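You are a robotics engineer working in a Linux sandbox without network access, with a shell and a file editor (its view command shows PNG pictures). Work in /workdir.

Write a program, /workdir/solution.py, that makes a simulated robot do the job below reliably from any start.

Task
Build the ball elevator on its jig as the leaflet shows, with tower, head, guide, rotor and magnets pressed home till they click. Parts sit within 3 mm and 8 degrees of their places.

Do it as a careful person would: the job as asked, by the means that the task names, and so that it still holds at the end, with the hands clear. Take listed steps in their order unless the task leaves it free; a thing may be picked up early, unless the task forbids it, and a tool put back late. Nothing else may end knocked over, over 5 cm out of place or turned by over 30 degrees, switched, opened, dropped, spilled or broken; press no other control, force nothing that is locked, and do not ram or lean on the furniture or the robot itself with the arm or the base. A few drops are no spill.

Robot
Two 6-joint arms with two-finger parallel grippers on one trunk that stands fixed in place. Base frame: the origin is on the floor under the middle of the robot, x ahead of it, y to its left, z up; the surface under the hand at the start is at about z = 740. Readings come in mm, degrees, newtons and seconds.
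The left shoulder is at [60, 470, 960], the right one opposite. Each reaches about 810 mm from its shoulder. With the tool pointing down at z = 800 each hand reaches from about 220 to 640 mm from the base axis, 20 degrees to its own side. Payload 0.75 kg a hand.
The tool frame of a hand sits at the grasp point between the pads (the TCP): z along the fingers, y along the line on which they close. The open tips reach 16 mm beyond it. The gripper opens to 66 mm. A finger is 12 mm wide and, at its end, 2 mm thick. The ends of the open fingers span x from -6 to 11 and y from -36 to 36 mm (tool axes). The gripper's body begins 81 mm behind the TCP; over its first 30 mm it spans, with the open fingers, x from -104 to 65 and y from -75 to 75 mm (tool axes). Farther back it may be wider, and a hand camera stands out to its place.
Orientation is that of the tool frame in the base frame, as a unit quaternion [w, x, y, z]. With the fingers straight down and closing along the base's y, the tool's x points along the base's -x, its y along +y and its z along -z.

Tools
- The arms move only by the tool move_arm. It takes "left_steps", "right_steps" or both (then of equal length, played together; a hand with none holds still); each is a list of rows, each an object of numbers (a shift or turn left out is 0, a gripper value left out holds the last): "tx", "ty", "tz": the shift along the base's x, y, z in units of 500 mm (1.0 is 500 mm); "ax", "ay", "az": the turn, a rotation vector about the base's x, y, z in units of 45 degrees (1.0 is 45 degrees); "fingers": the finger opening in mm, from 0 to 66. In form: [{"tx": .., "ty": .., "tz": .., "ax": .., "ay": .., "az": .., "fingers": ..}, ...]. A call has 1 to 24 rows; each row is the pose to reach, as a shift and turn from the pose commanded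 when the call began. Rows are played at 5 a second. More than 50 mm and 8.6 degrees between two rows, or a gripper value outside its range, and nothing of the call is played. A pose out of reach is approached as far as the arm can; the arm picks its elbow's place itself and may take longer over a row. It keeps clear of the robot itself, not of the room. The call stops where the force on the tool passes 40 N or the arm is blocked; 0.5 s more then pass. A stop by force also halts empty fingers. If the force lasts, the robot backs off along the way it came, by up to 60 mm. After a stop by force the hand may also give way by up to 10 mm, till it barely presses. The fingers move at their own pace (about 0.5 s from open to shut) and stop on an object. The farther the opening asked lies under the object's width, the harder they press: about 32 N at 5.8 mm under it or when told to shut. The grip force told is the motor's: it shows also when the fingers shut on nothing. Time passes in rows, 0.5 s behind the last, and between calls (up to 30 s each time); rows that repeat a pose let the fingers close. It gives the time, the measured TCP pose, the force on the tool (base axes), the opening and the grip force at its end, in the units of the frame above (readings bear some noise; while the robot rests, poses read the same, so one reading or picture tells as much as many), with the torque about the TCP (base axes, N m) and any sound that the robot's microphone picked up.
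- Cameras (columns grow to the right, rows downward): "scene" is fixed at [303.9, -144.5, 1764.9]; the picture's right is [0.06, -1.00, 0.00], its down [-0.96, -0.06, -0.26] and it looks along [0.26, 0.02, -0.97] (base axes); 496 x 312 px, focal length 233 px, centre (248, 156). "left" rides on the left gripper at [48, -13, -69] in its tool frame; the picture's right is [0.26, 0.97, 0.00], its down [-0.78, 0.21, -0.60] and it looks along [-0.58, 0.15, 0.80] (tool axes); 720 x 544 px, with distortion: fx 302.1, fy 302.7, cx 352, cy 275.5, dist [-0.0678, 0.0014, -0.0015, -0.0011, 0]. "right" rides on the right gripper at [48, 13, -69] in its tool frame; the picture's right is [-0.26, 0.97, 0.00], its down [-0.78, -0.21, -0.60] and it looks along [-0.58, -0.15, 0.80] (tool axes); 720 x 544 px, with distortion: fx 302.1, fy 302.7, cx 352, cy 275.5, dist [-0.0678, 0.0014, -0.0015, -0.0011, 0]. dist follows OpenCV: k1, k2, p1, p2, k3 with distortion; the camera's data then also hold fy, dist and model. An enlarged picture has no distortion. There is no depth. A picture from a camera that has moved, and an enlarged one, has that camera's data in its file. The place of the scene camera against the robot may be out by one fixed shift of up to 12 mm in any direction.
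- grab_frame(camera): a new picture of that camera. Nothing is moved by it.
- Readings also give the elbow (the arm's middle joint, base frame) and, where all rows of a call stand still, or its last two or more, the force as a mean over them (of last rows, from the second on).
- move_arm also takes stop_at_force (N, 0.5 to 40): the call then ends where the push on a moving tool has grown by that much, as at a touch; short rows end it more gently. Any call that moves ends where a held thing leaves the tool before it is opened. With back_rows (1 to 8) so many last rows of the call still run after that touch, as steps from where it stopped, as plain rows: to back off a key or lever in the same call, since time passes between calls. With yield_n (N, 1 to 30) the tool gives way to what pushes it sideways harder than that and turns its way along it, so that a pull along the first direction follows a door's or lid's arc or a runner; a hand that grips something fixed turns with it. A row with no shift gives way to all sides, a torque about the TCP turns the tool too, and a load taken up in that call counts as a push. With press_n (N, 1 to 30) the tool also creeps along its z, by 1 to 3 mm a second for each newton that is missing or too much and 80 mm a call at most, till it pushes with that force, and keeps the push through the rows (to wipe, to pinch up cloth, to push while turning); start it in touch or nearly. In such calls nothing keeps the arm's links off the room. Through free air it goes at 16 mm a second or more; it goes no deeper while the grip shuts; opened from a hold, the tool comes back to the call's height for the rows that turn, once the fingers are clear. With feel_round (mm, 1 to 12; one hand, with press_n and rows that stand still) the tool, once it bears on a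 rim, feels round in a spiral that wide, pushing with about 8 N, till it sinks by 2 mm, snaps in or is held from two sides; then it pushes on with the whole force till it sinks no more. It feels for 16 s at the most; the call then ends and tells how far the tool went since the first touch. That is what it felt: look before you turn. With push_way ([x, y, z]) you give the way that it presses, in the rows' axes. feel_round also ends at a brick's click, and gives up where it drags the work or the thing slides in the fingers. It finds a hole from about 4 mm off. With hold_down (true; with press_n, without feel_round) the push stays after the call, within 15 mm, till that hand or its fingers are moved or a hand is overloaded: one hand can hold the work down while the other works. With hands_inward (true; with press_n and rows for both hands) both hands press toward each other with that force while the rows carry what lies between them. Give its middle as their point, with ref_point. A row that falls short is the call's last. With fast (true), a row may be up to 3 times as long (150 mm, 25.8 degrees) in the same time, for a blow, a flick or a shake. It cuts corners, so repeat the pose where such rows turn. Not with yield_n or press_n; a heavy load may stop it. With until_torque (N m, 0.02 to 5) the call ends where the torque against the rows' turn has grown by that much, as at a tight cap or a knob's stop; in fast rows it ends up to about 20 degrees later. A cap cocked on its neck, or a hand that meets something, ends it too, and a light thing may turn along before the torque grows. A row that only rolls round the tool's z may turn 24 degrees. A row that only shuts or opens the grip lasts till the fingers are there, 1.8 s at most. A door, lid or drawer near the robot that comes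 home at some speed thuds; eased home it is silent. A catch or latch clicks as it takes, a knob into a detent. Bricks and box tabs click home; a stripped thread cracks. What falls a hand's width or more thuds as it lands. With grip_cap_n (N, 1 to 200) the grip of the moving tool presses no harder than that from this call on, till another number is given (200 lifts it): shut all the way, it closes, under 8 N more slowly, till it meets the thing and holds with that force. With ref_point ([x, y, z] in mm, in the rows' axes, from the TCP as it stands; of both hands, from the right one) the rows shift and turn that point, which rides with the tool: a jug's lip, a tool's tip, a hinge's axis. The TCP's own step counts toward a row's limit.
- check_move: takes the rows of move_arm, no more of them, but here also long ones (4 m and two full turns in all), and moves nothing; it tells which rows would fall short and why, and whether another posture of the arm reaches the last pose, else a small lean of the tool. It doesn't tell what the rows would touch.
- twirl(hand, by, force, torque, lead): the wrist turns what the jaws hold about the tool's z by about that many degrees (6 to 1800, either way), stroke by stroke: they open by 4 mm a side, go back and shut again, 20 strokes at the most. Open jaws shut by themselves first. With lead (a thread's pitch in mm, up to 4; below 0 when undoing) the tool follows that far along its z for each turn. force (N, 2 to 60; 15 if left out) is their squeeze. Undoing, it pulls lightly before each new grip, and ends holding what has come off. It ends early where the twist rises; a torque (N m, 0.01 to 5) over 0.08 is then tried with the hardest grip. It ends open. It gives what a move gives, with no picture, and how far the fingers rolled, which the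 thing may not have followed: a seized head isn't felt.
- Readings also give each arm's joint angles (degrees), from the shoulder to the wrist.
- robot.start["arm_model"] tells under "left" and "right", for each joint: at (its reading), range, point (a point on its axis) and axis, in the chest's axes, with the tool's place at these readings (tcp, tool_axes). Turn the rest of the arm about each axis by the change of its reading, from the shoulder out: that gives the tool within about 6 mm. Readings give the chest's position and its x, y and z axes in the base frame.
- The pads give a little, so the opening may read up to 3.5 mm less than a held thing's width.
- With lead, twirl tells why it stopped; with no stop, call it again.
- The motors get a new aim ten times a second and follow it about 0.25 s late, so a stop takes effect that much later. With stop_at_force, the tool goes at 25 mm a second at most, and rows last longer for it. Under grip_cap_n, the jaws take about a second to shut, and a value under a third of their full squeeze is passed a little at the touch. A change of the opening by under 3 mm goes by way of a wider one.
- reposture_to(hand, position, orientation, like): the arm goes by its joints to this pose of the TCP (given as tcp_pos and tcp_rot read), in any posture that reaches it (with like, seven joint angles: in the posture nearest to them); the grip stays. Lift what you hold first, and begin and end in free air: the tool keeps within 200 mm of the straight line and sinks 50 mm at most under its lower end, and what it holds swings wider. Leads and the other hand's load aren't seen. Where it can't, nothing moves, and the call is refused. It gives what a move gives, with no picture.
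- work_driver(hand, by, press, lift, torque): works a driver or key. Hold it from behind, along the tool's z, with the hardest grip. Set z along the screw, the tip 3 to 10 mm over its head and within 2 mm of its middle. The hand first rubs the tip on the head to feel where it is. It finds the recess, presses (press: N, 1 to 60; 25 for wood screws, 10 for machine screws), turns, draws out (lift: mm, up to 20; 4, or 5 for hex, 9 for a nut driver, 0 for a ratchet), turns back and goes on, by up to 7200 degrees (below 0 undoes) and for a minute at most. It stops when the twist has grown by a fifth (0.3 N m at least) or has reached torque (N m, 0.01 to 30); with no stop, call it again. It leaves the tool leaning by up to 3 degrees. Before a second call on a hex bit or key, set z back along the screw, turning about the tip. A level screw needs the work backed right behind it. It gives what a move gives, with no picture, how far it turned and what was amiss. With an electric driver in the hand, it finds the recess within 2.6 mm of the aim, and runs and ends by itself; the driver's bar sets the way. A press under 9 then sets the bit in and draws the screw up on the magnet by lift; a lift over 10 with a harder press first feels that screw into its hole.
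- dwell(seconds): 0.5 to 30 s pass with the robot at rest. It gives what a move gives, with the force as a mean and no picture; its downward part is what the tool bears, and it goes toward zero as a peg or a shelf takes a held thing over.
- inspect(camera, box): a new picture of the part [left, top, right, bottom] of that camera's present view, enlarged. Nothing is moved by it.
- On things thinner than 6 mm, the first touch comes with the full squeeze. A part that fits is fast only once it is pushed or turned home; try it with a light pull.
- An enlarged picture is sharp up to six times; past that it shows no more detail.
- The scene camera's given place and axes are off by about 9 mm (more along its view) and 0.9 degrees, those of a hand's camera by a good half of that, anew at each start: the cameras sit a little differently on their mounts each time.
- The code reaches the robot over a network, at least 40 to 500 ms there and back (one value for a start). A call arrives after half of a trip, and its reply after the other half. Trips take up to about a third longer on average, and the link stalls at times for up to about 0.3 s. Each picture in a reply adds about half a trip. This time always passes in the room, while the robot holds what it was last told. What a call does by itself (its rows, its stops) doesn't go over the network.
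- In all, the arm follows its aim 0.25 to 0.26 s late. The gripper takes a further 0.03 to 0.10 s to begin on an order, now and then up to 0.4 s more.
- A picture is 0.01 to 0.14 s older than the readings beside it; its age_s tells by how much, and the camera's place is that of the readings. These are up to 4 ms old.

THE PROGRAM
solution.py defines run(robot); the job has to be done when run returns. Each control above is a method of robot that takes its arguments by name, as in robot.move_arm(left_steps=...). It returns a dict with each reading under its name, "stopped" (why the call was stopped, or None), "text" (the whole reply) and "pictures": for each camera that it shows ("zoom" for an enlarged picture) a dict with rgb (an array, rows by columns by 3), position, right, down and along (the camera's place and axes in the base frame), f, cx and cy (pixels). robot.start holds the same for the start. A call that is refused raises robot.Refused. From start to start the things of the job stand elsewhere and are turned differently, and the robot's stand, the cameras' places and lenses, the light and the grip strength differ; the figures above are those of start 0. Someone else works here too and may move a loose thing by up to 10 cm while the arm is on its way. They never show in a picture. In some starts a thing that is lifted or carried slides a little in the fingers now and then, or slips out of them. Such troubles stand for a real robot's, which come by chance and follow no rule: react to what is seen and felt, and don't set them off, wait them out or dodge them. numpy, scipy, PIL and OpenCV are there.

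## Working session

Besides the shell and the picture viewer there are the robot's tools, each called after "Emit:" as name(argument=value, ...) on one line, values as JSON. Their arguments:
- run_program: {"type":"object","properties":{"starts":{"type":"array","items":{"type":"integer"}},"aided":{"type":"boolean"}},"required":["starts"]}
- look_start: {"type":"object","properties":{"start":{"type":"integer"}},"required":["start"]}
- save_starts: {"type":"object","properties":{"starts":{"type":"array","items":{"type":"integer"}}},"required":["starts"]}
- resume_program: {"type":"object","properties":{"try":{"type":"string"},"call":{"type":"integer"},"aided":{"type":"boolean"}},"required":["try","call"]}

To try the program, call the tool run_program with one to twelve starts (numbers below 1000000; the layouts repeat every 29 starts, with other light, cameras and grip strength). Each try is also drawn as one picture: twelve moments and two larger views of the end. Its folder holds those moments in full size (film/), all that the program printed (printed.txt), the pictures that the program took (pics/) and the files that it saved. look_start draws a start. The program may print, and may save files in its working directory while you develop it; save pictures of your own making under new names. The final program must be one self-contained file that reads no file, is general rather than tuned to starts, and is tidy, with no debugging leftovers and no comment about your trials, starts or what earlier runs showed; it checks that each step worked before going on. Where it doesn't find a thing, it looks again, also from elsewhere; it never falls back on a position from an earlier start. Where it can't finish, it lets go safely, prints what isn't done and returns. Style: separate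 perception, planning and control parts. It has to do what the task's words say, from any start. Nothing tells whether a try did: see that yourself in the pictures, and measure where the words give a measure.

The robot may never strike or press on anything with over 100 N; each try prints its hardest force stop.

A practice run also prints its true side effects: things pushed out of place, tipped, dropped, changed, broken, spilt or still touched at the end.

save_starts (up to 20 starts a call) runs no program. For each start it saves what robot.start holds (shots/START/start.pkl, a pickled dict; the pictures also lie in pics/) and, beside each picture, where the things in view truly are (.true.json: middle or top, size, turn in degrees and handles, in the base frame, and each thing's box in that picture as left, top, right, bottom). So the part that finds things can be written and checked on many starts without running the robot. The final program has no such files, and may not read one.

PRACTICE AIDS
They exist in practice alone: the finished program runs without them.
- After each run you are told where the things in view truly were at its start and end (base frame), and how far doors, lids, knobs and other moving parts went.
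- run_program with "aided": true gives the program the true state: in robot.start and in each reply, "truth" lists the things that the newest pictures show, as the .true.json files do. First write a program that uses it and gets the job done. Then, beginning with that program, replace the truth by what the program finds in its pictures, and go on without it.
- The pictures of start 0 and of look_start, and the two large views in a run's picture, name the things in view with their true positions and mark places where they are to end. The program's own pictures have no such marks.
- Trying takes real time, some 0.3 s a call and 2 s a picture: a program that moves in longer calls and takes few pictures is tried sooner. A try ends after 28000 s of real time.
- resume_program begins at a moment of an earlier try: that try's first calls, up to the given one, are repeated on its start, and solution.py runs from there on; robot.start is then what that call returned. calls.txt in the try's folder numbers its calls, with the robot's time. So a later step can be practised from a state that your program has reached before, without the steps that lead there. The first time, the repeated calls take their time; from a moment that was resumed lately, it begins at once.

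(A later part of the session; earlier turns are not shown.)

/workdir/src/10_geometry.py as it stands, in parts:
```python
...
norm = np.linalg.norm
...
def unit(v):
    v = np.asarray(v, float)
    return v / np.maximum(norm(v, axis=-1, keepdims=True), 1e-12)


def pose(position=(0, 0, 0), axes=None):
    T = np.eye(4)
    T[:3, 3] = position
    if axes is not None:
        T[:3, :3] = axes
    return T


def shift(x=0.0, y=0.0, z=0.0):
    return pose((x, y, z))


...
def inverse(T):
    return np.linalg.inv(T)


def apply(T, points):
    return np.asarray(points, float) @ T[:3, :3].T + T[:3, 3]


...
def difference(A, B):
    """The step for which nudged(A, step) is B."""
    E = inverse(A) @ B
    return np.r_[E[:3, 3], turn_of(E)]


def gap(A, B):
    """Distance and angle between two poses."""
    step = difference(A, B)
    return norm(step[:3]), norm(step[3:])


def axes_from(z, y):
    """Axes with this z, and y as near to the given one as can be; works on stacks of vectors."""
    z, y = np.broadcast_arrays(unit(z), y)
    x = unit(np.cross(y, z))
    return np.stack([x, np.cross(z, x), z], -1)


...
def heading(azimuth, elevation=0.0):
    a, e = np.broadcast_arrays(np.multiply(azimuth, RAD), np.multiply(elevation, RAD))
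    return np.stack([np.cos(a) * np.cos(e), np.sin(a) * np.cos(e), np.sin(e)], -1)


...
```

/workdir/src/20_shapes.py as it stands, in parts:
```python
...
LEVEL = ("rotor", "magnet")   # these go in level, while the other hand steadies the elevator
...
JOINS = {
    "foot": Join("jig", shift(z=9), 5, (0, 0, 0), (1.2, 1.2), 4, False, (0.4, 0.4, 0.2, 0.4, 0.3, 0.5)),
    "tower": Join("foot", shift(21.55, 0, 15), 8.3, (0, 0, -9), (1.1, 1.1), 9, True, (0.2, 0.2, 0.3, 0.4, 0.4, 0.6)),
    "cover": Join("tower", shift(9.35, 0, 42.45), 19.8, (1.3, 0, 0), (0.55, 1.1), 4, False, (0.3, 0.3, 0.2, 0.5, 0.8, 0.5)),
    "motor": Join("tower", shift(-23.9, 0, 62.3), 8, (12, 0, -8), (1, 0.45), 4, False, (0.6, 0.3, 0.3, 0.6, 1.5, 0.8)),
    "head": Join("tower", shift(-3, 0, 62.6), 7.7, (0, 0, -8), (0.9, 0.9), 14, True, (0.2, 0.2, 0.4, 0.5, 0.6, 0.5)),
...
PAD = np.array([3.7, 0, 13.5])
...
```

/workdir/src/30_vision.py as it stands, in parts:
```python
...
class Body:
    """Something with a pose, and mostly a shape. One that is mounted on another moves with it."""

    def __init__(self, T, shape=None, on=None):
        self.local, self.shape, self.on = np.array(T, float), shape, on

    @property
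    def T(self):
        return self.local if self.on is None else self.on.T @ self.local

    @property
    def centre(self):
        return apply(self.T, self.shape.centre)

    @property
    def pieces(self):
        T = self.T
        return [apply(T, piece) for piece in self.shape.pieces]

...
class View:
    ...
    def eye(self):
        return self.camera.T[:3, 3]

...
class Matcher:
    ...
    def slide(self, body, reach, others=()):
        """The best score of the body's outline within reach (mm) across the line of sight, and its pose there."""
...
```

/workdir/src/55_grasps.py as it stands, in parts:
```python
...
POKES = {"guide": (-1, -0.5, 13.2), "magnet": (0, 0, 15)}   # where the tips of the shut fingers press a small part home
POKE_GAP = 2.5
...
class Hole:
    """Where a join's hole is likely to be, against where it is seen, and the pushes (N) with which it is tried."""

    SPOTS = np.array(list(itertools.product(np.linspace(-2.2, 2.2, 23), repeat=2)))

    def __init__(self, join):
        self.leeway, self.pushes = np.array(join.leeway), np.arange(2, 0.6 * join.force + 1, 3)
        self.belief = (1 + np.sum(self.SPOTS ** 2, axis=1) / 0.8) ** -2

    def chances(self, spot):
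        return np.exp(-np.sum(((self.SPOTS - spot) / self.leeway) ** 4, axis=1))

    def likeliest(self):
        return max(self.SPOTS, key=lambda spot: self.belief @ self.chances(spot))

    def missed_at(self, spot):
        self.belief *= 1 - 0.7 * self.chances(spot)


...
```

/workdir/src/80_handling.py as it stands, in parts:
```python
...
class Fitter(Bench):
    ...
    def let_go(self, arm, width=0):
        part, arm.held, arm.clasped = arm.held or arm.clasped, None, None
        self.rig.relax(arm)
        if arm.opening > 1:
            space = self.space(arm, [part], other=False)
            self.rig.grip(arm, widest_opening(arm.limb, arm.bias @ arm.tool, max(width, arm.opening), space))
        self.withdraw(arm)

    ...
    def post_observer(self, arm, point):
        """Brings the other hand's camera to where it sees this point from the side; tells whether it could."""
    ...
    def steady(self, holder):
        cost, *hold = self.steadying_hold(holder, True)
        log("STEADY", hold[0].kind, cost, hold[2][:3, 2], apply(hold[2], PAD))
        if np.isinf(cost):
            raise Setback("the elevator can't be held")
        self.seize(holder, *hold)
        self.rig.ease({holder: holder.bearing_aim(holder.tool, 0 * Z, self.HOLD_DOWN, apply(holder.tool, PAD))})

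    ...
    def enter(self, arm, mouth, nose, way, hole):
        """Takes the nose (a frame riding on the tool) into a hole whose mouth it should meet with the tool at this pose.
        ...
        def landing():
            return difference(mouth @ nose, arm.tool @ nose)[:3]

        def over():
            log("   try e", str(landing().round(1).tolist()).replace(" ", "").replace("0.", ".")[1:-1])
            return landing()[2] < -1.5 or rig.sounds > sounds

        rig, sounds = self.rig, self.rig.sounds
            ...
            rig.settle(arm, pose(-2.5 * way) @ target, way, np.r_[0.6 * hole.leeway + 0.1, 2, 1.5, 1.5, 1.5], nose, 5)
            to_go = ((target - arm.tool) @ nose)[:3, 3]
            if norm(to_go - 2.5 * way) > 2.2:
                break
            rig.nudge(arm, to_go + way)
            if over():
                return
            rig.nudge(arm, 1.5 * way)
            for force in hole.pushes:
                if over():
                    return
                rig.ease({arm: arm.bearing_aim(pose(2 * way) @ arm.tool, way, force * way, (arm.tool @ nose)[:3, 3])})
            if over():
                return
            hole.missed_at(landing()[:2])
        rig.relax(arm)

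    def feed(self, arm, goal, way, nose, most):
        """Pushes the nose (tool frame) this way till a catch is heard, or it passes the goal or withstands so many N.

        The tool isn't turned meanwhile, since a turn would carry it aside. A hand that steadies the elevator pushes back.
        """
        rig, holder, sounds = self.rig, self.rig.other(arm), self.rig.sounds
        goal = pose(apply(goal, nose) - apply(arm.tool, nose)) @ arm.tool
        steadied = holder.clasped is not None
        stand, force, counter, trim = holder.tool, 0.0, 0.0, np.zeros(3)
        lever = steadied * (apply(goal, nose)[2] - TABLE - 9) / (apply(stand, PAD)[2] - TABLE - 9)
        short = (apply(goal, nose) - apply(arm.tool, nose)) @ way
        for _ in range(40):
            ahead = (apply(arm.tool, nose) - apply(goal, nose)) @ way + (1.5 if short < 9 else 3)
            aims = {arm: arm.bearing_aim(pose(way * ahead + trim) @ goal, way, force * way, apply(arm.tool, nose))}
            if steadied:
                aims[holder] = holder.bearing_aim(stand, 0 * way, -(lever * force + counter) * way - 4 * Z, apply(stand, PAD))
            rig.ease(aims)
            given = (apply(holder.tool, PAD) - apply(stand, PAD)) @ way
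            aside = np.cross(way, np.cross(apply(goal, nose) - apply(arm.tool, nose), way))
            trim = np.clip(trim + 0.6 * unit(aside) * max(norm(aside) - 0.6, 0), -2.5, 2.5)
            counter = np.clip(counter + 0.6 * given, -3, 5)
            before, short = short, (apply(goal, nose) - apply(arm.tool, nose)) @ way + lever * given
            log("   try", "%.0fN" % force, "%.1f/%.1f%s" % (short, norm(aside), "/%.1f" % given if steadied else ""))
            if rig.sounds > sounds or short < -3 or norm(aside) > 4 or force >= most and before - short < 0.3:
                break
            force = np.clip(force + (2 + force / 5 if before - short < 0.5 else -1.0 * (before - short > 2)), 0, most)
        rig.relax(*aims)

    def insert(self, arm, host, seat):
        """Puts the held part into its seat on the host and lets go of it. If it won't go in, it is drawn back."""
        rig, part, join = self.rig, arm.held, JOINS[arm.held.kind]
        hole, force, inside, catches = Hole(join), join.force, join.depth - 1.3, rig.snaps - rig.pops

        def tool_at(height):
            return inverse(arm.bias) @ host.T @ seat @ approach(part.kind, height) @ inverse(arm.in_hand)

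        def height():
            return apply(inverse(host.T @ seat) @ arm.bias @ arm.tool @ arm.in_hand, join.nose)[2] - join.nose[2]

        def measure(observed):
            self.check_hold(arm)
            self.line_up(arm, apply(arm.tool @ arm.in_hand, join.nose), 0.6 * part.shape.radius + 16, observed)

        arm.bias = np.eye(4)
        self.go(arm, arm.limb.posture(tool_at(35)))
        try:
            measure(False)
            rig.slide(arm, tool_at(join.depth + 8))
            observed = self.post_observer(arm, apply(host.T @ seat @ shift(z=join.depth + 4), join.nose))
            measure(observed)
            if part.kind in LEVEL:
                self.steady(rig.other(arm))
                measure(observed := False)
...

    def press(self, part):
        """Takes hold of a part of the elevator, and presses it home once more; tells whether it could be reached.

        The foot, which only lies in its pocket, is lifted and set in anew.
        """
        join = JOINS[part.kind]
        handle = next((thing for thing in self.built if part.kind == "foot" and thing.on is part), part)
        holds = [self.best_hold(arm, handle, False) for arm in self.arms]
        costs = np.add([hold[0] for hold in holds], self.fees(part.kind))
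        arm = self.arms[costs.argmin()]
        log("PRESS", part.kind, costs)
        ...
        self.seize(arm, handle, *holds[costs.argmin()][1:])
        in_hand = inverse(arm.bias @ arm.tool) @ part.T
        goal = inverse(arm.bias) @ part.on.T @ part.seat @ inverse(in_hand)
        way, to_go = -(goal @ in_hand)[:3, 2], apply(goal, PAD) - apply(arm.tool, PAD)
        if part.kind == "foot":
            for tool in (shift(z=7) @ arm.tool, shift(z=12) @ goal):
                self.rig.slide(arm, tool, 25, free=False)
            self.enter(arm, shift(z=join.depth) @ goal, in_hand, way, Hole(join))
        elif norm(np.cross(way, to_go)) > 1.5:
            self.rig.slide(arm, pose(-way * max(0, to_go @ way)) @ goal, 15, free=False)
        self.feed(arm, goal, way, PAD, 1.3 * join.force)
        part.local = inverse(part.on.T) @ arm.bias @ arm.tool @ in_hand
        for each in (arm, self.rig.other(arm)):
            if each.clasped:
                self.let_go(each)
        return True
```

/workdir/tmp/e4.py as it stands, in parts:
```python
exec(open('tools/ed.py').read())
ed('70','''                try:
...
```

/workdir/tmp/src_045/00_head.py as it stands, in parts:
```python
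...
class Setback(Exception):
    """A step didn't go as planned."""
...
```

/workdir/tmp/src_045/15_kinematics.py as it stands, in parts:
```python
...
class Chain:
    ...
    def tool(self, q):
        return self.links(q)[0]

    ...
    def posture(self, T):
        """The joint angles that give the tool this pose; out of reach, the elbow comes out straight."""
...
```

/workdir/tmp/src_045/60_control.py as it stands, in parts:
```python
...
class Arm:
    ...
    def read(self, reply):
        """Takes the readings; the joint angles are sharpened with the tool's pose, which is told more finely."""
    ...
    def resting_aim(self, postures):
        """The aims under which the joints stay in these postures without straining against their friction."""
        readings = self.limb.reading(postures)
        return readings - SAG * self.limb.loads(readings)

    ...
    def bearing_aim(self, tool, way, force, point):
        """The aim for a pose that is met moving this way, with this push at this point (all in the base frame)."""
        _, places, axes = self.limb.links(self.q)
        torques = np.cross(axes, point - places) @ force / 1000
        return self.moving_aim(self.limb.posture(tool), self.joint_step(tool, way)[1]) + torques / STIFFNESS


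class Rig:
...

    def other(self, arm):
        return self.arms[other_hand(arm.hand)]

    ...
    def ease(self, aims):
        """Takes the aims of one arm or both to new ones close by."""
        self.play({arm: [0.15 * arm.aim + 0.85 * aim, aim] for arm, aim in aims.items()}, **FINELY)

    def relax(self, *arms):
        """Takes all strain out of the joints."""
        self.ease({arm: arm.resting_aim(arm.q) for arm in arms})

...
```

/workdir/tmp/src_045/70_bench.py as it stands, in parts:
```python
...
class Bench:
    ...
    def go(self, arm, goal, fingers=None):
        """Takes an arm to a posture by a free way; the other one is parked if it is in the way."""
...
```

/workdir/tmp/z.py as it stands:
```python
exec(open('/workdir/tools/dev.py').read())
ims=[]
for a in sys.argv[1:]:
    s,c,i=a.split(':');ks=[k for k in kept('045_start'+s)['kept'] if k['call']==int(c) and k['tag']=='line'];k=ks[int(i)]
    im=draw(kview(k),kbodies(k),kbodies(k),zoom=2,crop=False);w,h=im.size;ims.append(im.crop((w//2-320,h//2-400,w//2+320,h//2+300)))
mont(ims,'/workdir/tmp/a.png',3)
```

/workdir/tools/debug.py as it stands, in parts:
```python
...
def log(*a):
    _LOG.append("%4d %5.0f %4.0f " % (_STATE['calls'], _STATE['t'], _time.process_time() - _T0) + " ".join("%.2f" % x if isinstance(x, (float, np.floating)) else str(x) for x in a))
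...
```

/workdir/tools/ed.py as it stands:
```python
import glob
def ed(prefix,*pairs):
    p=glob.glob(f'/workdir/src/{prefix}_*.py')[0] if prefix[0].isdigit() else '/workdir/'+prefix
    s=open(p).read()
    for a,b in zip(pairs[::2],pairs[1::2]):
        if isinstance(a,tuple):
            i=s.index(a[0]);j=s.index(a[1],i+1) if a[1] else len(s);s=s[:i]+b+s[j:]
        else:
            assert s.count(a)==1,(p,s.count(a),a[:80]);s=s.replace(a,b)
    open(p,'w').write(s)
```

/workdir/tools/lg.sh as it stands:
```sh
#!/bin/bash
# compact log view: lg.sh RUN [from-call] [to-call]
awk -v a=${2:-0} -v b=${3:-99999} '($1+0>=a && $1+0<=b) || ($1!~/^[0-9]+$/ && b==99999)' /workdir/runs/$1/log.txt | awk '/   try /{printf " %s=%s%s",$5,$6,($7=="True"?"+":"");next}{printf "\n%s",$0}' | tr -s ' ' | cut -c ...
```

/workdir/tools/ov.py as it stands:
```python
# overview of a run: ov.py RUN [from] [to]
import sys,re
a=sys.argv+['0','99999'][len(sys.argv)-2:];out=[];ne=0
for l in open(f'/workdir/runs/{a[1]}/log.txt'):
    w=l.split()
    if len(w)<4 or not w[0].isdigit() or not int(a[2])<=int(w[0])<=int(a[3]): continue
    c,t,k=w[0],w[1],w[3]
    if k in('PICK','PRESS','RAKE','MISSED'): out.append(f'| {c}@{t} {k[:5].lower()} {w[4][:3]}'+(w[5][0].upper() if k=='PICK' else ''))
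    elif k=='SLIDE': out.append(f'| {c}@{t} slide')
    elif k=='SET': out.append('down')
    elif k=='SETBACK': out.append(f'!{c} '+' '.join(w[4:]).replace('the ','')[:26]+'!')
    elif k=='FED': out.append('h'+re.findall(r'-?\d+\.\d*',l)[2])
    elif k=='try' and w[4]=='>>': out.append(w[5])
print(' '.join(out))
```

```bash
cd /workdir && export OMP_NUM_THREADS=1; python3 - <<'E'
exec(open('tools/ed.py').read())
ed('55','''    def missed_at(self, spot):
        self.belief *= 1 - 0.7 * self.chances(spot)''','''    def missed(self):
        if self.tried is not None:
            self.belief, self.tried = self.belief * (1 - 0.7 * self.chances(self.tried)), None''',
'''        self.belief = (1 + np.sum(self.SPOTS ** 2, axis=1) / 0.8) ** -2
''','''        self.belief, self.tried = (1 + np.sum(self.SPOTS ** 2, axis=1) / 0.8) ** -2, None
''')
ed('60','''    def relax(self, *arms):
        """Takes all strain out of the joints."""
        self.ease({arm: arm.resting_aim(arm.q) for arm in arms})''','''    def relax(self, arm):
        """Takes all strain out of the joints."""
        if np.abs(arm.aim - arm.resting_aim(arm.q)).max() > 0.15:
            self.ease({arm: arm.resting_aim(arm.q)})''')
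ed('80','''            return landing()[2] < -1.5 or rig.sounds > sounds
''','''            *hole.tried, height = landing()
            return height < -1.5 or rig.sounds > sounds
''','hole.missed_at(landing()[:2])','hole.missed()',
('    def feed','        steadied ='),'''    def feed(self, arm, goal, way, nose, most, stir=0.0):
        """Pushes the nose (tool frame) this way till a catch is heard, or it passes the goal or withstands so many N.

        The tool isn't turned meanwhile, since a turn would carry it aside. A hand that steadies the elevator pushes back.
        If all stays silent, the tool is stirred so far (mm) to each side under that push.
        """
        rig, holder, sounds = self.rig, self.rig.other(arm), self.rig.sounds
        goal = pose(apply(goal, nose) - apply(arm.tool, nose)) @ arm.tool
''','''-(lever * force + counter) * way - 4 * Z, apply(stand, PAD))''','''self.HOLD_DOWN - (lever * force + counter) * way, apply(stand, PAD))''',
'or short < -3 or','or short < -4 or',
'''        rig.relax(*aims)
''','''        middle = pose(0.5 * aside + way) @ arm.tool
        for side in heading((0, 180, 90, 270)) @ axes_from(way, arm.tool[:3, 1]).T:
            if stir and rig.sounds == sounds:
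                rig.ease({arm: arm.bearing_aim(pose(stir * side) @ middle, unit(side + 0.5 * way), most * way, apply(arm.tool, nose))})
                log("   try", "w", "%.1f/%.1f" % ((apply(goal, nose) - apply(arm.tool, nose)) @ way, (arm.tool - middle)[:3, 3] @ side))
        aims[arm] = arm.resting_aim(arm.q)
        if steadied:
            aims[holder] = holder.bearing_aim(holder.tool, 0 * way, self.HOLD_DOWN, apply(holder.tool, PAD))
        rig.ease(aims)
''',
('    def insert','        def tool_at'),'''    def insert(self, arm, host, seat):
        """Puts the held part into its seat on the host and lets go of it. If it won't go in, it is drawn back."""
        rig, part, join = self.rig, arm.held, JOINS[arm.held.kind]
        hole, force, inside, catches, snaps = Hole(join), join.force, join.depth - 1.3, rig.catches, rig.snaps
        swivels = part.kind == "magnet"   # it is guided by its held end, and would drop out of its ring unless caught

''',
('        arm.bias = np.eye(4)\n        self.go(arm, arm.limb.posture(tool_at(35)))','    def press'),'''        def stays():
            near = height() < min(4, join.depth - 2) and gap(arm.tool @ arm.in_hand, tool_at(0) @ arm.in_hand)[0] < 6
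            return near and (rig.snaps > snaps or not swivels)

        arm.bias = np.eye(4)
        self.go(arm, arm.limb.posture(tool_at(35)))
        try:
            measure(False)
            rig.slide(arm, tool_at(join.depth + 8))
            observed = self.post_observer(arm, apply(host.T @ seat @ shift(z=join.depth + 4), join.nose))
            measure(observed)
            if part.kind in LEVEL:
                self.steady(rig.other(arm))
                measure(observed := False)
            for _ in range(8):
                sounds = rig.sounds
                if height() > inside:
                    way = unit((tool_at(join.depth) - tool_at(join.depth + 2))[:3, 3])
                    self.enter(arm, tool_at(join.depth), arm.in_hand @ pose(join.nose), way, hole)
                if height() < inside and rig.sounds == sounds:
                    lead = apply(arm.in_hand, 13 * Z if swivels else join.nose)
                    self.feed(arm, tool_at(0), -(tool_at(0) @ arm.in_hand)[:3, 2], lead, force, 0.9 * swivels)
                    measure(observed)
                log("FED", part.kind, difference(host.T @ seat @ pose(join.nose), arm.bias @ arm.tool @ arm.in_hand @ pose(join.nose)).round(1), rig.snaps, rig.pops)
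                if stays() and (rig.catches > catches or height() < 1.5 and (not join.clicks or force > 1.5 * join.force)):
                    return
                if rig.catches < catches and part.kind in LEVEL:
                    raise Setback("a catch has let go")
                if -3 < height() < (2.5 if part.kind in LEVEL else inside) and force < 1.5 * join.force:
                    force *= 1.3
                    continue
                if height() > inside - 2:
                    hole.missed()
                rig.slide(arm, pose((tool_at(join.depth + 5) - tool_at(height()))[:3, 3]) @ arm.tool, free=False)
                measure(observed)
                force, snaps = join.force, rig.snaps
            raise Setback("the %s didn't go in" % part.kind)
        finally:
            if stays():
                part.local, part.seat, part.on = inverse(host.T) @ arm.bias @ arm.tool @ arm.in_hand, seat, host
                self.let_go(arm)
            else:
                for out in (join.depth + 2, 35):
                    if height() < out:
                        rig.slide(arm, pose((tool_at(out) - tool_at(height()))[:3, 3]) @ arm.tool, free=False)
            if rig.other(arm).clasped:
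                self.let_go(rig.other(arm))

''')
ed('60','''    def other(self, arm):''','''    @property
    def catches(self):
        return self.snaps - self.pops

    def other(self, arm):''')
E
W=900 tools/lg.sh 045_start14 330 502 | cut -c1-420 | grep -v "^ *$" | head -60
```

```text
 335 629 64 poses cover [0.93 0.52 0.51 0.49 0.44]
 335 629 64 pinpoint cover 0.93 [1.5, 20.0] [ 332.06 -203.44 742.27] rise 0.01
 335 629 64 SAVED 335
 335 629 64 route cover 2.31 1.10 1.21 best [inf 0.8] [1.57 0.54]
 335 629 64 PICK cover right [ 0.77 0. -0.64] [ 0. -1. 0.] 25.90
 338 636 65 glance cover 0.96 [ 0.34 -0.26 0.16] 0.12 t=.7,.6,.9
 341 641 65 glance cover 0.95 [-0.08 0.19 0.03] 0.18 t=-.0,.4,.3
 345 647 65 gripped cover 25.40 25.90 [-0.82 -0.11 -0.27 -0.05 -0.1 -0.19] q=64/83
 347 650 65 hold cover 25.40 [ 0.3 0. -0.3 0. 0.3 0.2] q=87/95
 350 658 65 hold cover 25.40 [ 0.1 -0.1 0. -0.2 -0.2 -0.1]
 352 658 65 line up 0.86 [ 0.9 -0.4 0.5] q=94/94
 358 666 66 line up 0.85 [ 1. -0.4 0.4] [ 0.1 -0. -0.2 -0.2 0.1 0.3] co2=78 co0=99 co1=99 t=-.0,-.4,-1.7 e=.1,-.3,.5 e=.5,-.0,.1 e=.6,.4,.0 t=-.0,.4,1.2 e=.0,.1,.7 e=.2,.4,.4 e=.5,.8,-.1 t=.3,-.9,-1.8 t=-.8,1.3,.8 t=-.4,.2,-.3 e=-.6,.5,.6 e=-.2,.7,.5 e=-.2,.8,.6
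 373 690 66 FED cover [-0.1 0.7 20.7 0.3 -0.3 0. ] 1 0 q=96/94
 378 692 66 line up 0.88 [ 1. -0.2 0.7] [-0. 0. -0. -0. 0.1 -0. ] co2=78 co0=99 co1=98 t=-.7,.2,.8 t=-.7,.2,.7 t=-.3,.4,.3 e=-.5,.1,.7 e=-.2,.4,.6 e=.0,.4,.6 t=.1,.3,-.9 e=-.3,-.2,1.3 e=.1,-.4,.6 e=.6,-.3,.6 t=-.4,-.3,1.2 t=.6,-.0,-.2 t=.1,.1,.3 e=.1,-.0,.7 e=.5,.3,.7 e=.8,.5,.5
 395 720 67 FED cover [ 0.8 0.5 20.6 0.2 -0.6 -0. ] 1 0 q=97/94
 400 721 67 line up 0.87 [ 0.9 -0.5 0.3] [-0.1 -0. 0.3 -0. -0.1 -0.2] co2=89 co0=99 co1=98 t=.1,.0,-.0 e=-.2,-.3,.7 e=.1,-.1,.7 e=.4,.1,.8 t=-.1,.0,.4 e=-.7,-.1,.6 e=-.5,.1,.6 e=.2,.4,.7 t=-.3,-.0,-.7 e=-.9,-.5,.8 e=-.7,-.3,.7 e=-.3,-.1,.8
 413 742 67 FED cover [ 0. 0.1 20.8 0.3 -0.3 -0.2] 1 0 q=96/94
 418 743 68 line up 0.85 [ 1.1 -0.3 0.5] [-0. 0. -0.1 0. 0.1 0. ] co2=90 co0=98 co1=98 t=.1,.2,.3 e=-.7,.1,.7 e=-.3,.4,.8 e=-.3,.6,.7 t=.1,.0,.8 e=-.3,-.6,.8 e=.1,-.3,.9 e=.3,.1,.8 t=-.0,-.2,-.3 e=-.6,-.3,.8 e=-.5,-.2,.7 e=-.3,.2,.7
 431 764 68 FED cover [-0.2 0.2 20.8 0.4 -0.5 -0.2] 1 0 q=96/95
 436 765 69 line up 0.84 [ 0.9 -0.4 0.4] [-0. 0. 0. -0. 0. -0.] co2=91 co0=98 co1=99 t=.7,.7,.1 t=-.7,.2,-.7 t=.2,-1.1,-1.5 t=-.3,-.0,-.4 e=-.9,-.2,.8 e=-.8,.0,.8 e=-.6,.1,.8 t=-.2,-.8,.3 t=-.1,.6,.2 e=-.9,-.1,.8 e=-.6,.2,.7 e=-.5,.3,.7 t=.5,-.2,.8 t=.3,.0,.0 e=-.8,.6,.8 e=-.5,.9,.7 e=-.4,1.1,.7
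 454 796 69 FED cover [-0.3 1.2 20.8 0.6 -0.3 -0.3] 1 0 q=96/95
 459 797 69 line up 0.85 [ 0.9 -0.2 0.5] [ 0. 0. -0.3 0.1 0.2 0.1] co2=71 co0=99 co1=99 t=-.8,.3,-.7 t=.5,-.9,-.6 t=.0,-.6,-.3 e=-1.2,-1.1,.5 e=-.9,-.7,.4 e=-.1,-.5,.6 t=-.3,.8,-.4 t=.8,-.2,.7 t=-.3,.1,.8 e=-1.5,-.3,.7 e=-1.1,-.0,.7 e=-1.0,.1,.7 t=-.1,.0,-.3 e=1.5,-.3,.6 e=2.0,.2,-.1 e=2.4,.5,-.3
 476 825 69 FED cover [ 2.5 0.5 19.7 0.4 -0.2 0.1] 1 0 q=96/95
 481 827 70 line up 0.86 [ 0.8 -0.4 0.5] [-0.1 0. 0.3 -0.1 -0.1 -0.2] co2=90 co0=99 co1=98
 482 830 70 SETBACK the cover didn't go in
 482 830 70 SAVED 482 jig=0.98/0.71 jig=0.99/0.66 jig=0.96/0.66 jig=0.73/0.66 jig=0.98/0.66
 497 868 71 jig at [ 418.63 -137.09] -43.30
 502 882 71 audit 1 foo 84 z-0.0 0.3/1 tow 86 z-0.1 0.2/0
 502 882 71 SAVED 502
```

```bash
cd /workdir && export OMP_NUM_THREADS=1; timeout 200 python3 tmp/z.py 14:400:1 14:400:2 14:481:2; W=900 tools/lg.sh 045_start14 502 557 | cut -c1-420 | grep -v "^ *$" | head -12
```

```text
 502 882 71 audit 1 foo 84 z-0.0 0.3/1 tow 86 z-0.1 0.2/0
 502 882 71 SAVED 502 q=95/95
 507 893 72 line up 0.86 [ 0.7 -0.1 0.4] q=95/95
 513 900 72 line up 0.85 [ 0.8 -0.1 0.5] [ 0. 0. -0.2 0.1 0.2 0.1] co2=80 co0=99 co1=98 t=.4,-.6,-1.2 t=.2,-.8,-1.6 t=.3,-.9,-1.2 t=.2,.6,.4 e=.5,-.1,.5 e=.6,.2,.3 e=1.0,.5,.0 t=-.0,-.5,-.7 e=.1,-1.0,.8 e=.3,-.3,.4 e=.5,-.1,.1 t=.5,-.1,.3 t=-.0,.7,1.2 t=.3,-.5,.1 e=.3,-.6,.1 e=.3,-.3,-.2 e=.3,.1,-2.6 0N=14.8/0.6 0N=13.5/0.4 0N=11.4/0.2 0N=9.6/0.5 0N=7.5/0.3 0N=6.8/0.2 0N=6.3/0.2 2N=4.2/0.3 1N=3.7/0.2 1N=2.1/0.4 1N=0.
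 549 946 73 line up 0.86 [ 0.7 -0.3 0.6] [ 3.4 -1. -0.8 -1.8 -5.5 -0.8] co0=66 co1=65
 549 946 73 FED cover [ 3.3 -1.1 -0.5 -1.6 -6. -0.6] 1 0
 557 964 73 audit 1 foo 88 z-0.1 0.5/0 cov 98 z-0.2 0.5/1 tow 89 z0.0 0.3/0
 557 964 73 SAVED 557
 557 964 74 route motor 1.62 0.52 1.09 best [inf 0.5] [1.58 1.05]
 557 964 74 PICK motor right [ 0.17 0. -0.98] [0. 1. 0.] 16.00
```

View /workdir/tmp/a.png

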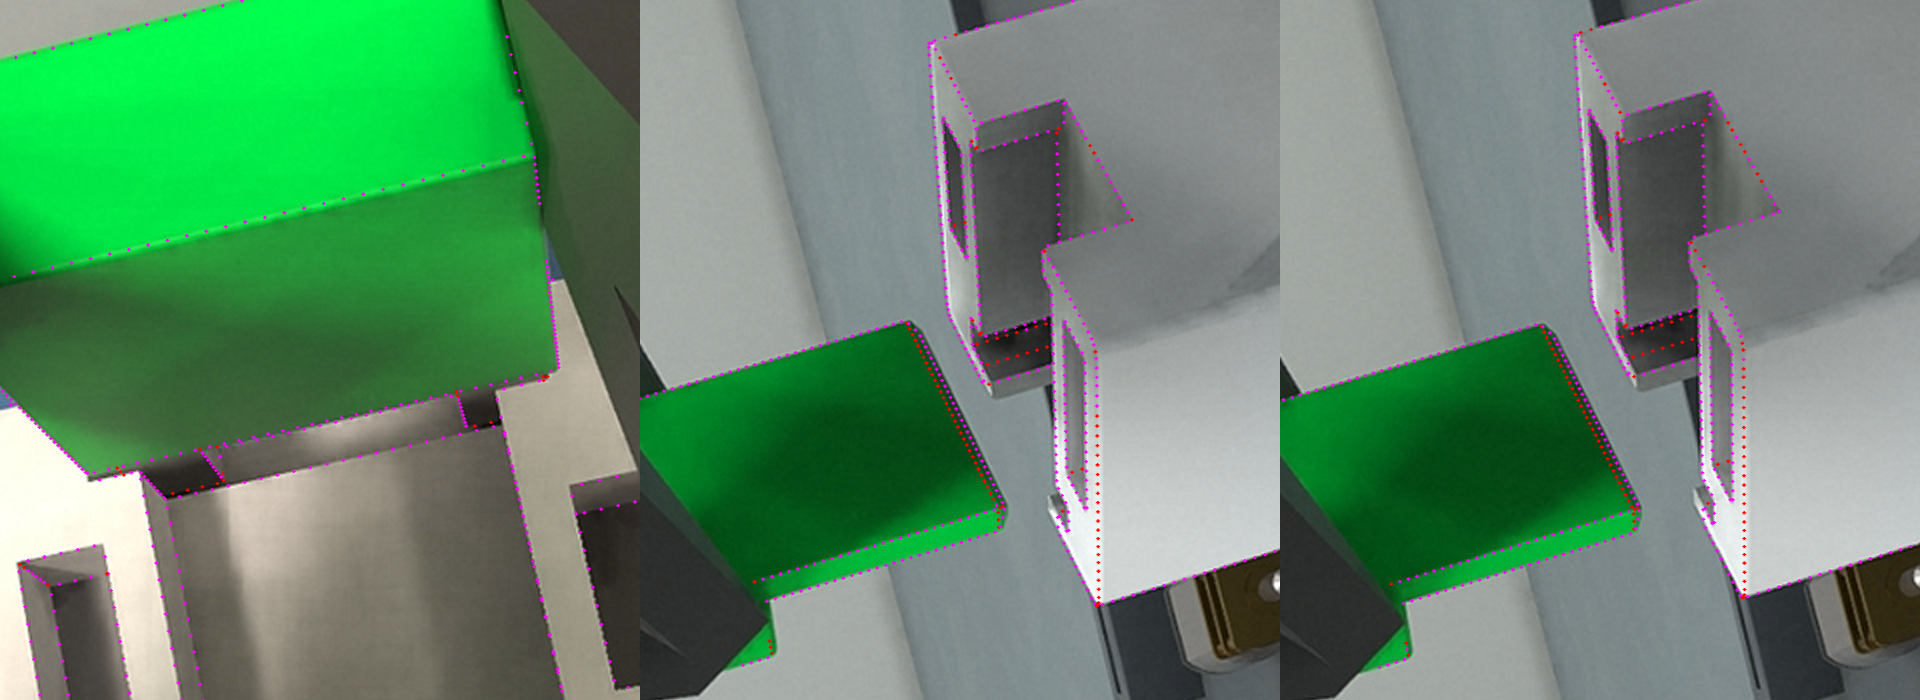

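```bash
cd /workdir && cat > tmp/ee.py <<'E'
import glob,re,sys
for f in sorted(glob.glob(f'/workdir/runs/{sys.argv[2]}_*/log.txt')):
    s='';tr=[];out=[]
    for l in open(f):
        w=l.split()
        if 'PICK' in l: tr=[];out=[]
        if 'try t ' in l and tr: out.append(tr);tr=[]
        if 'try e ' in l: tr.append(w[-1])
        if 'FED' in l:
            if tr: out.append(tr)
            if w[4]==sys.argv[1]: s+=' '.join(','.join(t[-1].split(',')[:2])+':'+'>'.join(x.split(',')[2] for x in t[-2:]) for t in out)+' h'+re.findall(r'-?\d+\.\d*',l)[2]+' | '
            tr=[];out=[]
    if s: print(f.split('start')[1].split('/')[0],s[:330])
E
python3 tmp/ee.py motor 045; echo; python3 tmp/ee.py cover 045; echo; python3 tmp/ee.py guide 045;  echo; python3 tmp/ee.py rotor 045
```

```text
10 .3,-.4:.2>-1.7 h-0.4 | 
11 .3,-.4:-.8>-3.7 h-0.1 | 
13 1.1,-.3:-.0>.1 1.1,-.4:.2>.1 1.1,.7:-.0>.2 h8.1 | -.6,.5:-1.1>-1.8 h-0.1 | 
14 .4,-.2:-.1>-2.0 h0.3 | 
15 .4,.2:1.0>-.3 .6,-1.0:-1.9 h0.9 | 
17  h12.5 |  h8. | -.4,.1:-.5>-.3 -.5,.4:-.3>-.5 1.0,-1.1:-1.3>-3.8 h0.1 | 
18 -.3,.8:-.5>-.8 -.4,.3:-.7>-.7 -.2,1.0:-.7>-.9 h7.3 | .1,.4:-.4>-.6 .1,.0:-.5>-.7 .4,-.4:-.5>-.6 h7.5 | -.5,.0:-.4>-.6 -.1,.3:-.3>-.9 -.2,-1.6:-.3>-1.7 h-0.2 | 
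3 -.7,-.0:-.3>-.2 -.8,1.7:2.1>1.6 -.0,.2:-.4>-.4 h8.5 | .3,-.0:-.3>-.2 -.4,-.4:-.1>-.1 .9,1.2:.9>.4 h9.9 | -.3,-1.1:-.0>-.0 .5,.8:.5>-1.1 -.3,-.5:-.4>-.3 h8.5 | .3,.9:-.7>-2.2 h0.7 | 
6 2.1,-1.0:.3>.5 1.9,-1.0:.4>.4 1.3,-.5:.4>.4 h8.5 | 2.0,-1.4:.1>.4 1.6,-.6:.3>-.0 .9,-1.0:.2>.1 h8.1 | -.6,1.0:-1.3>-3.1 h-0.2 | 
8 -.4,.4:.1>.0 1.2,.1:-.6>-1.9 h0.6 | 
9 1.2,.2:1.5>-2.8 h0.8 | 

10 .2,-.1:-1.1>-1.2 -.3,-.0:.3>-1.5 h1.8 |  h-5.3 | .9,.9:-.7>-.7 .9,.4:-.5>-.7 .7,.4:-.7>-1.0 h19. | .0,.2:-1.1>-1.2 -1.0,-.4:-1.8 h-0.6 | 
11 -.1,-.8:-.8>-4.1 h-0.2 | 
13 -.9,.3:.2>-2.1 h0.1 | 
14 .6,.4:.1>.0 .5,.8:.4>-.1 -.2,.8:.5>.6 h20.7 | .0,.4:.6>.6 .6,-.3:.6>.6 .8,.5:.7>.5 h20.6 | .4,.1:.7>.8 .2,.4:.6>.7 -.3,-.1:.7>.8 h20.8 | -.3,.6:.8>.7 .3,.1:.9>.8 -.3,.2:.7>.7 h20.8 | -.6,.1:.8>.8 -.5,.3:.7>.7 -.4,1.1:.7>.7 h20.8 | -.1,-.5:.4>.6 -1.0,.1:.7>.7 2.4,.5:-.1>-.3 h19.7 | 1.0,.5:.3>.0 .5,-.1:.4>.1 .3,.1:-.2>-2.6 h-0.5 |
15 .8,1.5:-.8>-.7 -.1,-.5:-.5>-5.4 h-0.1 | 
17 -.5,-.2:-1.3>-3.2 h-0. | 
18 -.5,.3:-.3>-.4 .4,-.4:-1.1>-4.0 h-0.2 | 
3 -.9,-.8:-1.2>-8.1 h1. | 
6 -.2,-.6:-.4>-5.3 h-0.2 | 
8 -1.1,-1.1:-.9>-5.7 h0.2 | 
9 -.4,.3:-.5>-1.7 h0.1 | 

10 -.8,.6:-.6>-1.7 h0.2 | 
11 -.8,-.1:.1>-2.8 h0.1 | 
13 .2,-.4:-.5>-1.7 h1. | 
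14 .1,-.8:-.9>-5.5 h0.2 | 
15 -.6,.9:-.1>-1.2 .0,-.2:.3>-5.0 h-0.1 | 
17 .5,-.4:-1.4>-1.8 h-0. | 
3 -1.2,-.5:.5>-6.0 h0. | 
6 -.2,1.2:-1.2>-6.1 h2.3 |  h2.2 |  h2.2 | -.2,.7:-.5>-2.3 h2.2 |  h2.2 |  h2.2 | -.1,1.1:-1.2>-2.6 h2.1 |  h2.1 |  h2.2 | .4,.4:-.9>-1.8 h2.1 | 
8 -1.0,1.2:-.0>-.1 h8. | -.7,.4:.2>.1 h8.2 | -.2,1.2:.4>-.0 h8.1 | .2,.9:.4 h8.5 | -.7,.8:.3>.3 h8.4 | -.6,-.2:.4>-2.7 h5.4 | .5,-1.7:-.1>-5.9 h0.4 | 
9 -.6,.2:1.1>-3.0 h2.5 |  h0.9 |  h1. | 

10 .5,-1.9:-1.4>-4.1 h-1.2 | 
11 .1,-.8:-.5>-2.2 h-1.3 | 
13 1.4,-.4:-1.2>-2.2 h7.8 | .3,-.7:-.6>-1.9 h0. | 
14 -.2,.2:-.4>-1.9 h-0. | 
15 -.0,-.8:-.9>-2.0 h-0.4 | 
17 -1.3,-.2:-1.0>-3.9 h-0.9 | 
3 .3,.1:-1.3>-3.3 h-0.9 | 
6 -.2,.1:-.3>-2.1 h7.9 | .2,-.2:.1>-2.0 h7.8 | .9,-.4:-1.6 h8.2 | -.1,-.4:-.9>-2.0 h0.3 | 
8 .2,1.0:-1.3>-3.8 h-1.2 | 
9 -.7,-1.1:-1.3>-2.8 h-1.2 | 
```

```bash
cd /workdir && export OMP_NUM_THREADS=1; python3 - <<'E'
exec(open('tools/ed.py').read())
ed('55','''    """Where a join's hole is likely to be, against where it is seen, and the pushes (N) with which it is tried."""''',
'''    """Where a join's hole is likely to be, against where it is seen."""''',
'self.leeway, self.pushes = np.array(join.leeway), np.arange(2, 0.6 * join.force + 1, 3)','self.leeway, self.force = np.array(join.leeway), join.force')
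ed('80','''            for force in hole.pushes:
                if over():
                    return
''','''            before = np.inf
            for force in np.arange(2, hole.force + 1, 2.5):
                if over():
                    return
                if force > 0.6 * hole.force + 0.5 and landing()[2] > before - 0.2:
                    break
                before = landing()[2]
''',
'''                measure(observed)
                force, snaps = join.force, rig.snaps
''','''                measure(observed)
                if gap(arm.tool, tool_at(0))[1] > 15:
                    raise Setback("the %s has turned in the fingers" % part.kind)
                rig.slide(arm, tool_at(join.depth + 5))
                force, snaps = join.force, rig.snaps
''',
'''        """Takes hold of a part of the elevator, and presses it home once more; tells whether it could be reached.
''','''        """Presses a part of the elevator home once more; tells whether it could be reached.
''',
'''        elif norm(np.cross(way, to_go)) > 1.5:''','''        elif part.kind in POKES:
            goal = pose(way * (POKE_GAP + to_go @ way)) @ arm.tool
        elif norm(np.cross(way, to_go)) > 1.5:''',
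'''        self.feed(arm, goal, way, PAD, 1.3 * join.force)
        part.local = inverse(part.on.T) @ arm.bias @ arm.tool @ in_hand
''','''        self.feed(arm, goal, way, PAD, join.force + 1.5, 0.9 * (part.kind in LEVEL))
        part.local = part.seat if part.kind in POKES else inverse(part.on.T) @ arm.bias @ arm.tool @ in_hand
''')
E
W=700 tools/lg.sh 045_start6 690 1040 | grep -E "PICK|FED|hold|SET|PRESS|audit|SNAP|POP" | cut -c1-260 | head -40
```

```text
 691 1275 105 audit 1 mot 70 z-0.2 0.6/0 cov 95 z-0.1 0.5/2 foo 86 z0.6 1.0/1 tow 81 z0.0 0.3/1
 691 1275 105 PICK head left [-0.34 0. -0.94] [ 0. -1. 0.] 40.15
 715 1314 107 line up 0.87 [ 0.2 0.1 -0.2] [ 0.4 -0.2 0.2 -0.1 -0.2 -0. ] he2=81 he0=79 he1=80 t=-.3,.3,-.4 e=-.2,.1,1.4 e=.1,-.0,.5 e=.3,-.1,-2.2 0N=5.5/0.2 2N=4.6/0.6 2N=4.6/0.7 4N=3.8/0.6 4N=3.5/0.6 >>=SNAP 7N=0.4/0.4 q=85/84
 730 1331 108 FED head [-0. 0. 0.7 -0.1 -0. 0.1] 2 0
 737 1344 109 audit 2 mot 69 z0.0 0.4/3 cov 91 z0.1 0.5/2 foo 88 z-0.0 0.2/1 hea 77 z0.8 0.8/0 tow 79 z-0.0 0.2/1
 737 1344 110 PICK guide right [ 0. 0. -1.] [0. 1. 0.] 13.30
 753 1374 110 hold guide 12.50 [ 0.7 -0.2 -2.1 -1.4 3.6 0.4]
 753 1374 110 SET DOWN [ 378.35 -209.82 753.4 ] q=93/93 0N=13.2/2.0 2N=13.2/2.2
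 783 1437 122 PICK guide left [-0.87 0. -0.5 ] [0. 1. 0.] 13.30
 796 1464 125 hold guide 12.50 [ 0.2 -0. -0. 1.2 0.1 -0.1] q=93/92
 817 1494 126 hold guide 12.50 [-0.5 0.1 0.9 -0.6 0.3 -0.2]
 820 1494 127 FED guide [-0.5 0.3 2.3 0.3 1.8 -0.2] 2 0 0N=1.4/1.0 0N=1.4/1.0 2N=1.4/1.1 4N=1.4/1.3 7N=1.2/1.3 8N=1.1/1.3 q=93/93
 831 1505 128 FED guide [-0.6 -0. 2.2 0.1 2.6 -0.6] 2 0 0N=1.9/0.4 2N=1.6/0.5 4N=1.4/0.7 7N=1.2/1.1 10N=1.0/1.3 q=93/92
 841 1514 128 FED guide [-0.6 -0.1 2.2 -0.3 3.8 -0.8] 2 0 q=93/94
 858 1534 129 hold guide 12.50 [-0.5 0.1 1.1 -0.4 0.5 -0.3]
 861 1534 130 FED guide [-0.5 0.2 2.2 0.2 1. -0.3] 2 0 0N=1.6/0.2 0N=1.5/0.3 2N=1.4/0.5 4N=1.1/0.7 7N=1.0/0.8 8N=1.0/0.9 q=93/93
 872 1545 130 FED guide [-0.6 0. 2.2 -0.1 1.7 -0.4] 2 0 0N=1.9/0.2 >>=POP 2N=1.6/0.8 q=94/93
 879 1551 131 FED guide [-0.5 -0. 2.2 -0.5 2.2 -0.5] 2 1 >>=SNAP q=94/94
 885 1559 132 SETBACK the guide didn't go in
 902 1602 135 audit 2 mot 68 z0.2 0.8/2 cov -1 z0.3 0.4/1 foo 86 z0.2 0.5/1 hea 83 z0.9 1.0/3 tow 78 z-0.6 0.6/1
 905 1611 135 hold guide 12.50 [-0.5 0.2 0.8 -0.3 0.3 -0.2]
 928 1634 137 FED guide [-0.3 0.1 2.1 0.5 0.8 -0.5] 3 1 0N=2.0/0.2 2N=1.8/0.5 4N=1.6/0.6 7N=1.5/0.7 8N=1.4/0.8 q=93/93
 938 1644 138 FED guide [-0.5 -0.2 2.1 0.4 1.5 -0.4] 3 1 0N=2.0/0.2 >>=POP 2N=1.6/0.8 >>=SNAP q=94/93
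 945 1650 139 FED guide [-0.5 -0.2 2.2 0.2 1.7 -0.6] 4 2 >>=SNAP q=93/94
 964 1669 140 FED guide [-0.4 0.1 2.1 0.2 1.2 -0.3] 5 2
 971 1685 141 audit 3 mot 70 z-0.1 0.6/2 cov 91 z0.3 0.6/2 foo 89 z0.0 0.4/1 hea 84 z0.9 0.9/3 tow 77 z-0.1 0.2/1 gui 84 z1.7 1.9/4
 971 1685 142 PICK rotor left [-0.32 0.56 -0.77] [0.87 0.5 0. ] 15.70
 985 1711 142 hold rotor 14.60 [-0.4 -0.2 -1.1 -0.4 -0.8 -0.5]
 985 1711 143 SET DOWN [378.2 270. 744. ] q=95/93 0N=8.1/0.3 0N=7.1/0.3 0N=6.3/0.2 0N=6.1/0.3 2N=5.8/0.6 2N=5.4/1.1 2N=5.4/1.1
1004 1744 145 PICK rotor left [ 0. -0.64 -0.77] [1. 0. 0.] 15.70
1017 1769 146 hold rotor 14.60 [ 0.3 0.1 -0. -0.1 -0.1 -0.1]
1017 1769 146 SET DOWN [574.78 -20.9 740. ] q=36/94
1020 1778 147 hold rotor 14.40 [ 0.9 -0. 0.4 -2.7 0.3 -3.6] 0N=7.0/0.8 0N=7.0/1.5 2N=6.3/1.4 2N=6.1/1.5
1035 1806 150 PICK rotor right [-0.32 0.56 -0.77] [-0.87 -0.5 0. ] 15.70
```

```bash
cd /workdir && export OMP_NUM_THREADS=1; timeout 400 python3 tmp/mg.py guide | tr -s ' '; python3 tools/ov.py 045_start4; W=200 tools/lg.sh 045_start4 100 260 | grep -vE "poses|clue" | cut -c1-170 | tail -32
```

```text
2:1 767 up h0.1 tilt 0.2 clear 26.2 now 26.1 pad [ 50.4 -23.4 36. ] app [-0.7 0.2 -0.7] 3N-0.8/0.4 SNAP POP SNAP 
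2:12 666 up h0.0 tilt 0.1 clear 23.5 now 23.0 pad [51.6 -2.5 38.4] app [-0.8 -0. -0.7] 6N-0.7/0.5 SNAP POP 
2:12 673 up h-0.0 tilt 0.0 clear 22.7 now 22.3 pad [50.4 -3.1 38.7] app [-0.7 -0. -0.7] 2N0.1/0.3 POP SNAP 
2:12 680 up h0.0 tilt 0.1 clear 22.1 now 21.7 pad [49. -3.2 38.8] app [-0.7 -0. -0.7] 2N-0.7/0.6 POP 
2:2 718 up h0.2 tilt 0.7 clear 16.4 now 15.9 pad [16.2 49. 34.6] app [-0.3 -0.7 -0.6] 5N1.7/0.3 SNAP 
2:3 909 up h0.0 tilt 0.1 clear 27.2 now 27.5 pad [56.5 1.8 27.5] app [-0.9 0. -0.5] 5N-0.5/0.2 SNAP 
2:5 845 up h0.1 tilt 0.2 clear 28.2 now 28.1 pad [44.8 -2.7 52.5] app [-0.8 0. -0.6] 9N-0.9/1.0 SNAP,POP SNAP 
2:7 641 up h-0.2 tilt 0.2 clear 55.0 now 55.3 pad [-64.7 -3.1 77.2] app [ 0.7 0.1 -0.7] 4N0.6/0.9 POP SNAP SNAP 
5:10 738 up h0.2 tilt 0.2 clear 71.6 now 72.1 pad [ 40. -14.5 95.5] app [-0.4 0.2 -0.9] 4N-0.7/0.2 SNAP 
5:11 935 up h0.1 tilt 0.1 clear 51.3 now 51.6 pad [ 76.1 -10. 73.2] app [-0.8 0. -0.7] 2N0.5/0.1 SNAP 
5:13 649 up h1.0 tilt 1.7 clear 20.5 now 19.2 pad [35.3 45.9 20.2] app [-0.5 -0.7 -0.4] 2N2.2/0.3 SNAP 
5:14 828 up h0.2 tilt 1.3 clear 17.1 now 16.5 pad [-26.5 51.3 14.2] app [ 0.6 -0.7 -0.3] 2N-0.3/0.5 SNAP 
5:15 466 up h-0.1 tilt 0.6 clear 31.0 now 31.2 pad [61. 14.4 33.2] app [-0.8 -0.1 -0.5] 2N-0.2/0.9 SNAP 
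5:17 566 up h-0.0 tilt 0.2 clear 25.5 now 26.2 pad [53.7 4.9 37.4] app [-0.9 -0.1 -0.5] 2N-1.1/0.1 SNAP 
5:3 652 up h0.0 tilt 0.2 clear 45.9 now 45.6 pad [ 64.1 -54.7 73.5] app [-0.5 0.5 -0.7] 2N-0.1/0.7 SNAP 
5:6 820 up h2.3 tilt 1.8 clear 16.5 now 14.7 pad [-27.8 49.9 33.4] app [ 0.6 -0.7 -0.4] 6N0.7/1.4 
5:6 879 up h2.2 tilt 2.3 clear 15.0 now 13.5 pad [-24.1 51.3 36.2] app [ 0.6 -0.7 -0.5] 2N1.6/0.8 POP 
5:6 928 up h2.1 tilt 0.9 clear 76.8 now 76.9 pad [-94.6 -47.6 22.1] app [ 0.9 0.5 -0.2] 6N1.4/0.8 SNAP 
5:6 945 up h2.2 tilt 1.7 clear 76.5 now 76.4 pad [-94.2 -47. 21.8] app [ 0.9 0.4 -0.2] 2N1.6/0.8 POP SNAP 
5:6 964 up h2.1 tilt 1.2 clear 76.4 now 76.3 pad [-94.2 -46.9 23.4] app [ 0.9 0.4 -0.2] 6N1.0/0.9 SNAP 
5:8 631 up h0.4 tilt 0.4 clear 11.9 now 11.9 pad [ -8.4 -97.2 49.4] app [ 0.1 0.9 -0.4] 2N1.0/1.7 SNAP SNAP 
5:9 651 up h2.5 tilt 3.4 clear 38.7 now 39.6 pad [67.8 -7.4 12.7] app [-0.9 0.3 -0.3] 6N-0.1/2.2 
5:9 673 up h1.0 tilt 3.6 clear 38.7 now 39.6 pad [67.9 -6.9 14.8] app [-0.9 0.3 -0.3] 10N-0.2/1.0 SNAP POP 
!238 no place to look from! !414 foot can't be reached! !425 foot can't be reached! !436 foot can't be reached! !446 foot can't be reached! !456 foot can't be reached! !466 foot can't be reached! !476 foot can't be reached! !486 foot can't be reached! !496 foot can't be reached! !506 foot can't be reached!
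 foot=0.41+ tower=0.27+ head=0.91+ magnet=0.35+
 109 244 41 pinpoint head 0.77 [0.2, 0.15] [ 568.52 -150.37 748. ] rise -0.05
 119 268 45 pinpoint cover 0.95 [0.2, 0.15] [ 390.03 -467.12 749.4 ] rise -0.15
 128 285 55 pinpoint guide 0.65 [5.0, 20.0] [614.08 358.99 761.58] rise 0.00
 140 310 59 pinpoint magnet 0.49 [1.5, 20.0] [ 711.84 -168.72 744.69] rise 6.11
 150 331 61 pinpoint magnet 0.91 [5.0, 20.0] [615.3 173.42 749.22] rise -0.00
 159 349 65 pinpoint magnet 0.89 [5.0, 20.0] [597.07 107.32 748.42] rise -0.01
 168 366 71 pinpoint foot 0.89 [0.2, 0.15] [573.23 -44.85 740. ] rise -1.49
 198 430 88 pinpoint tower 0.22 [1.5, 20.0] [451.85 13.39 768.56] rise 3.92
 205 453 92 pinpoint magnet 0.31 [0.2, 0.15] [467.28 0.24 745.01] rise 5.16
 238 521 94 SETBACK no place to look from
 238 521 94 SAVED 238
 244 531 95 mount left [ 2.97 -5.7 3.16 -0.35 -0.22 0.53 2.62 0.24 -0.12] 0.99 jig=0.98/0.99 jig=0.98/1.00 jig=0.98/0.99 jig=0.98/0.99 jig=0.99/1.00 jig=0.79/1.00 jig=0.8
```

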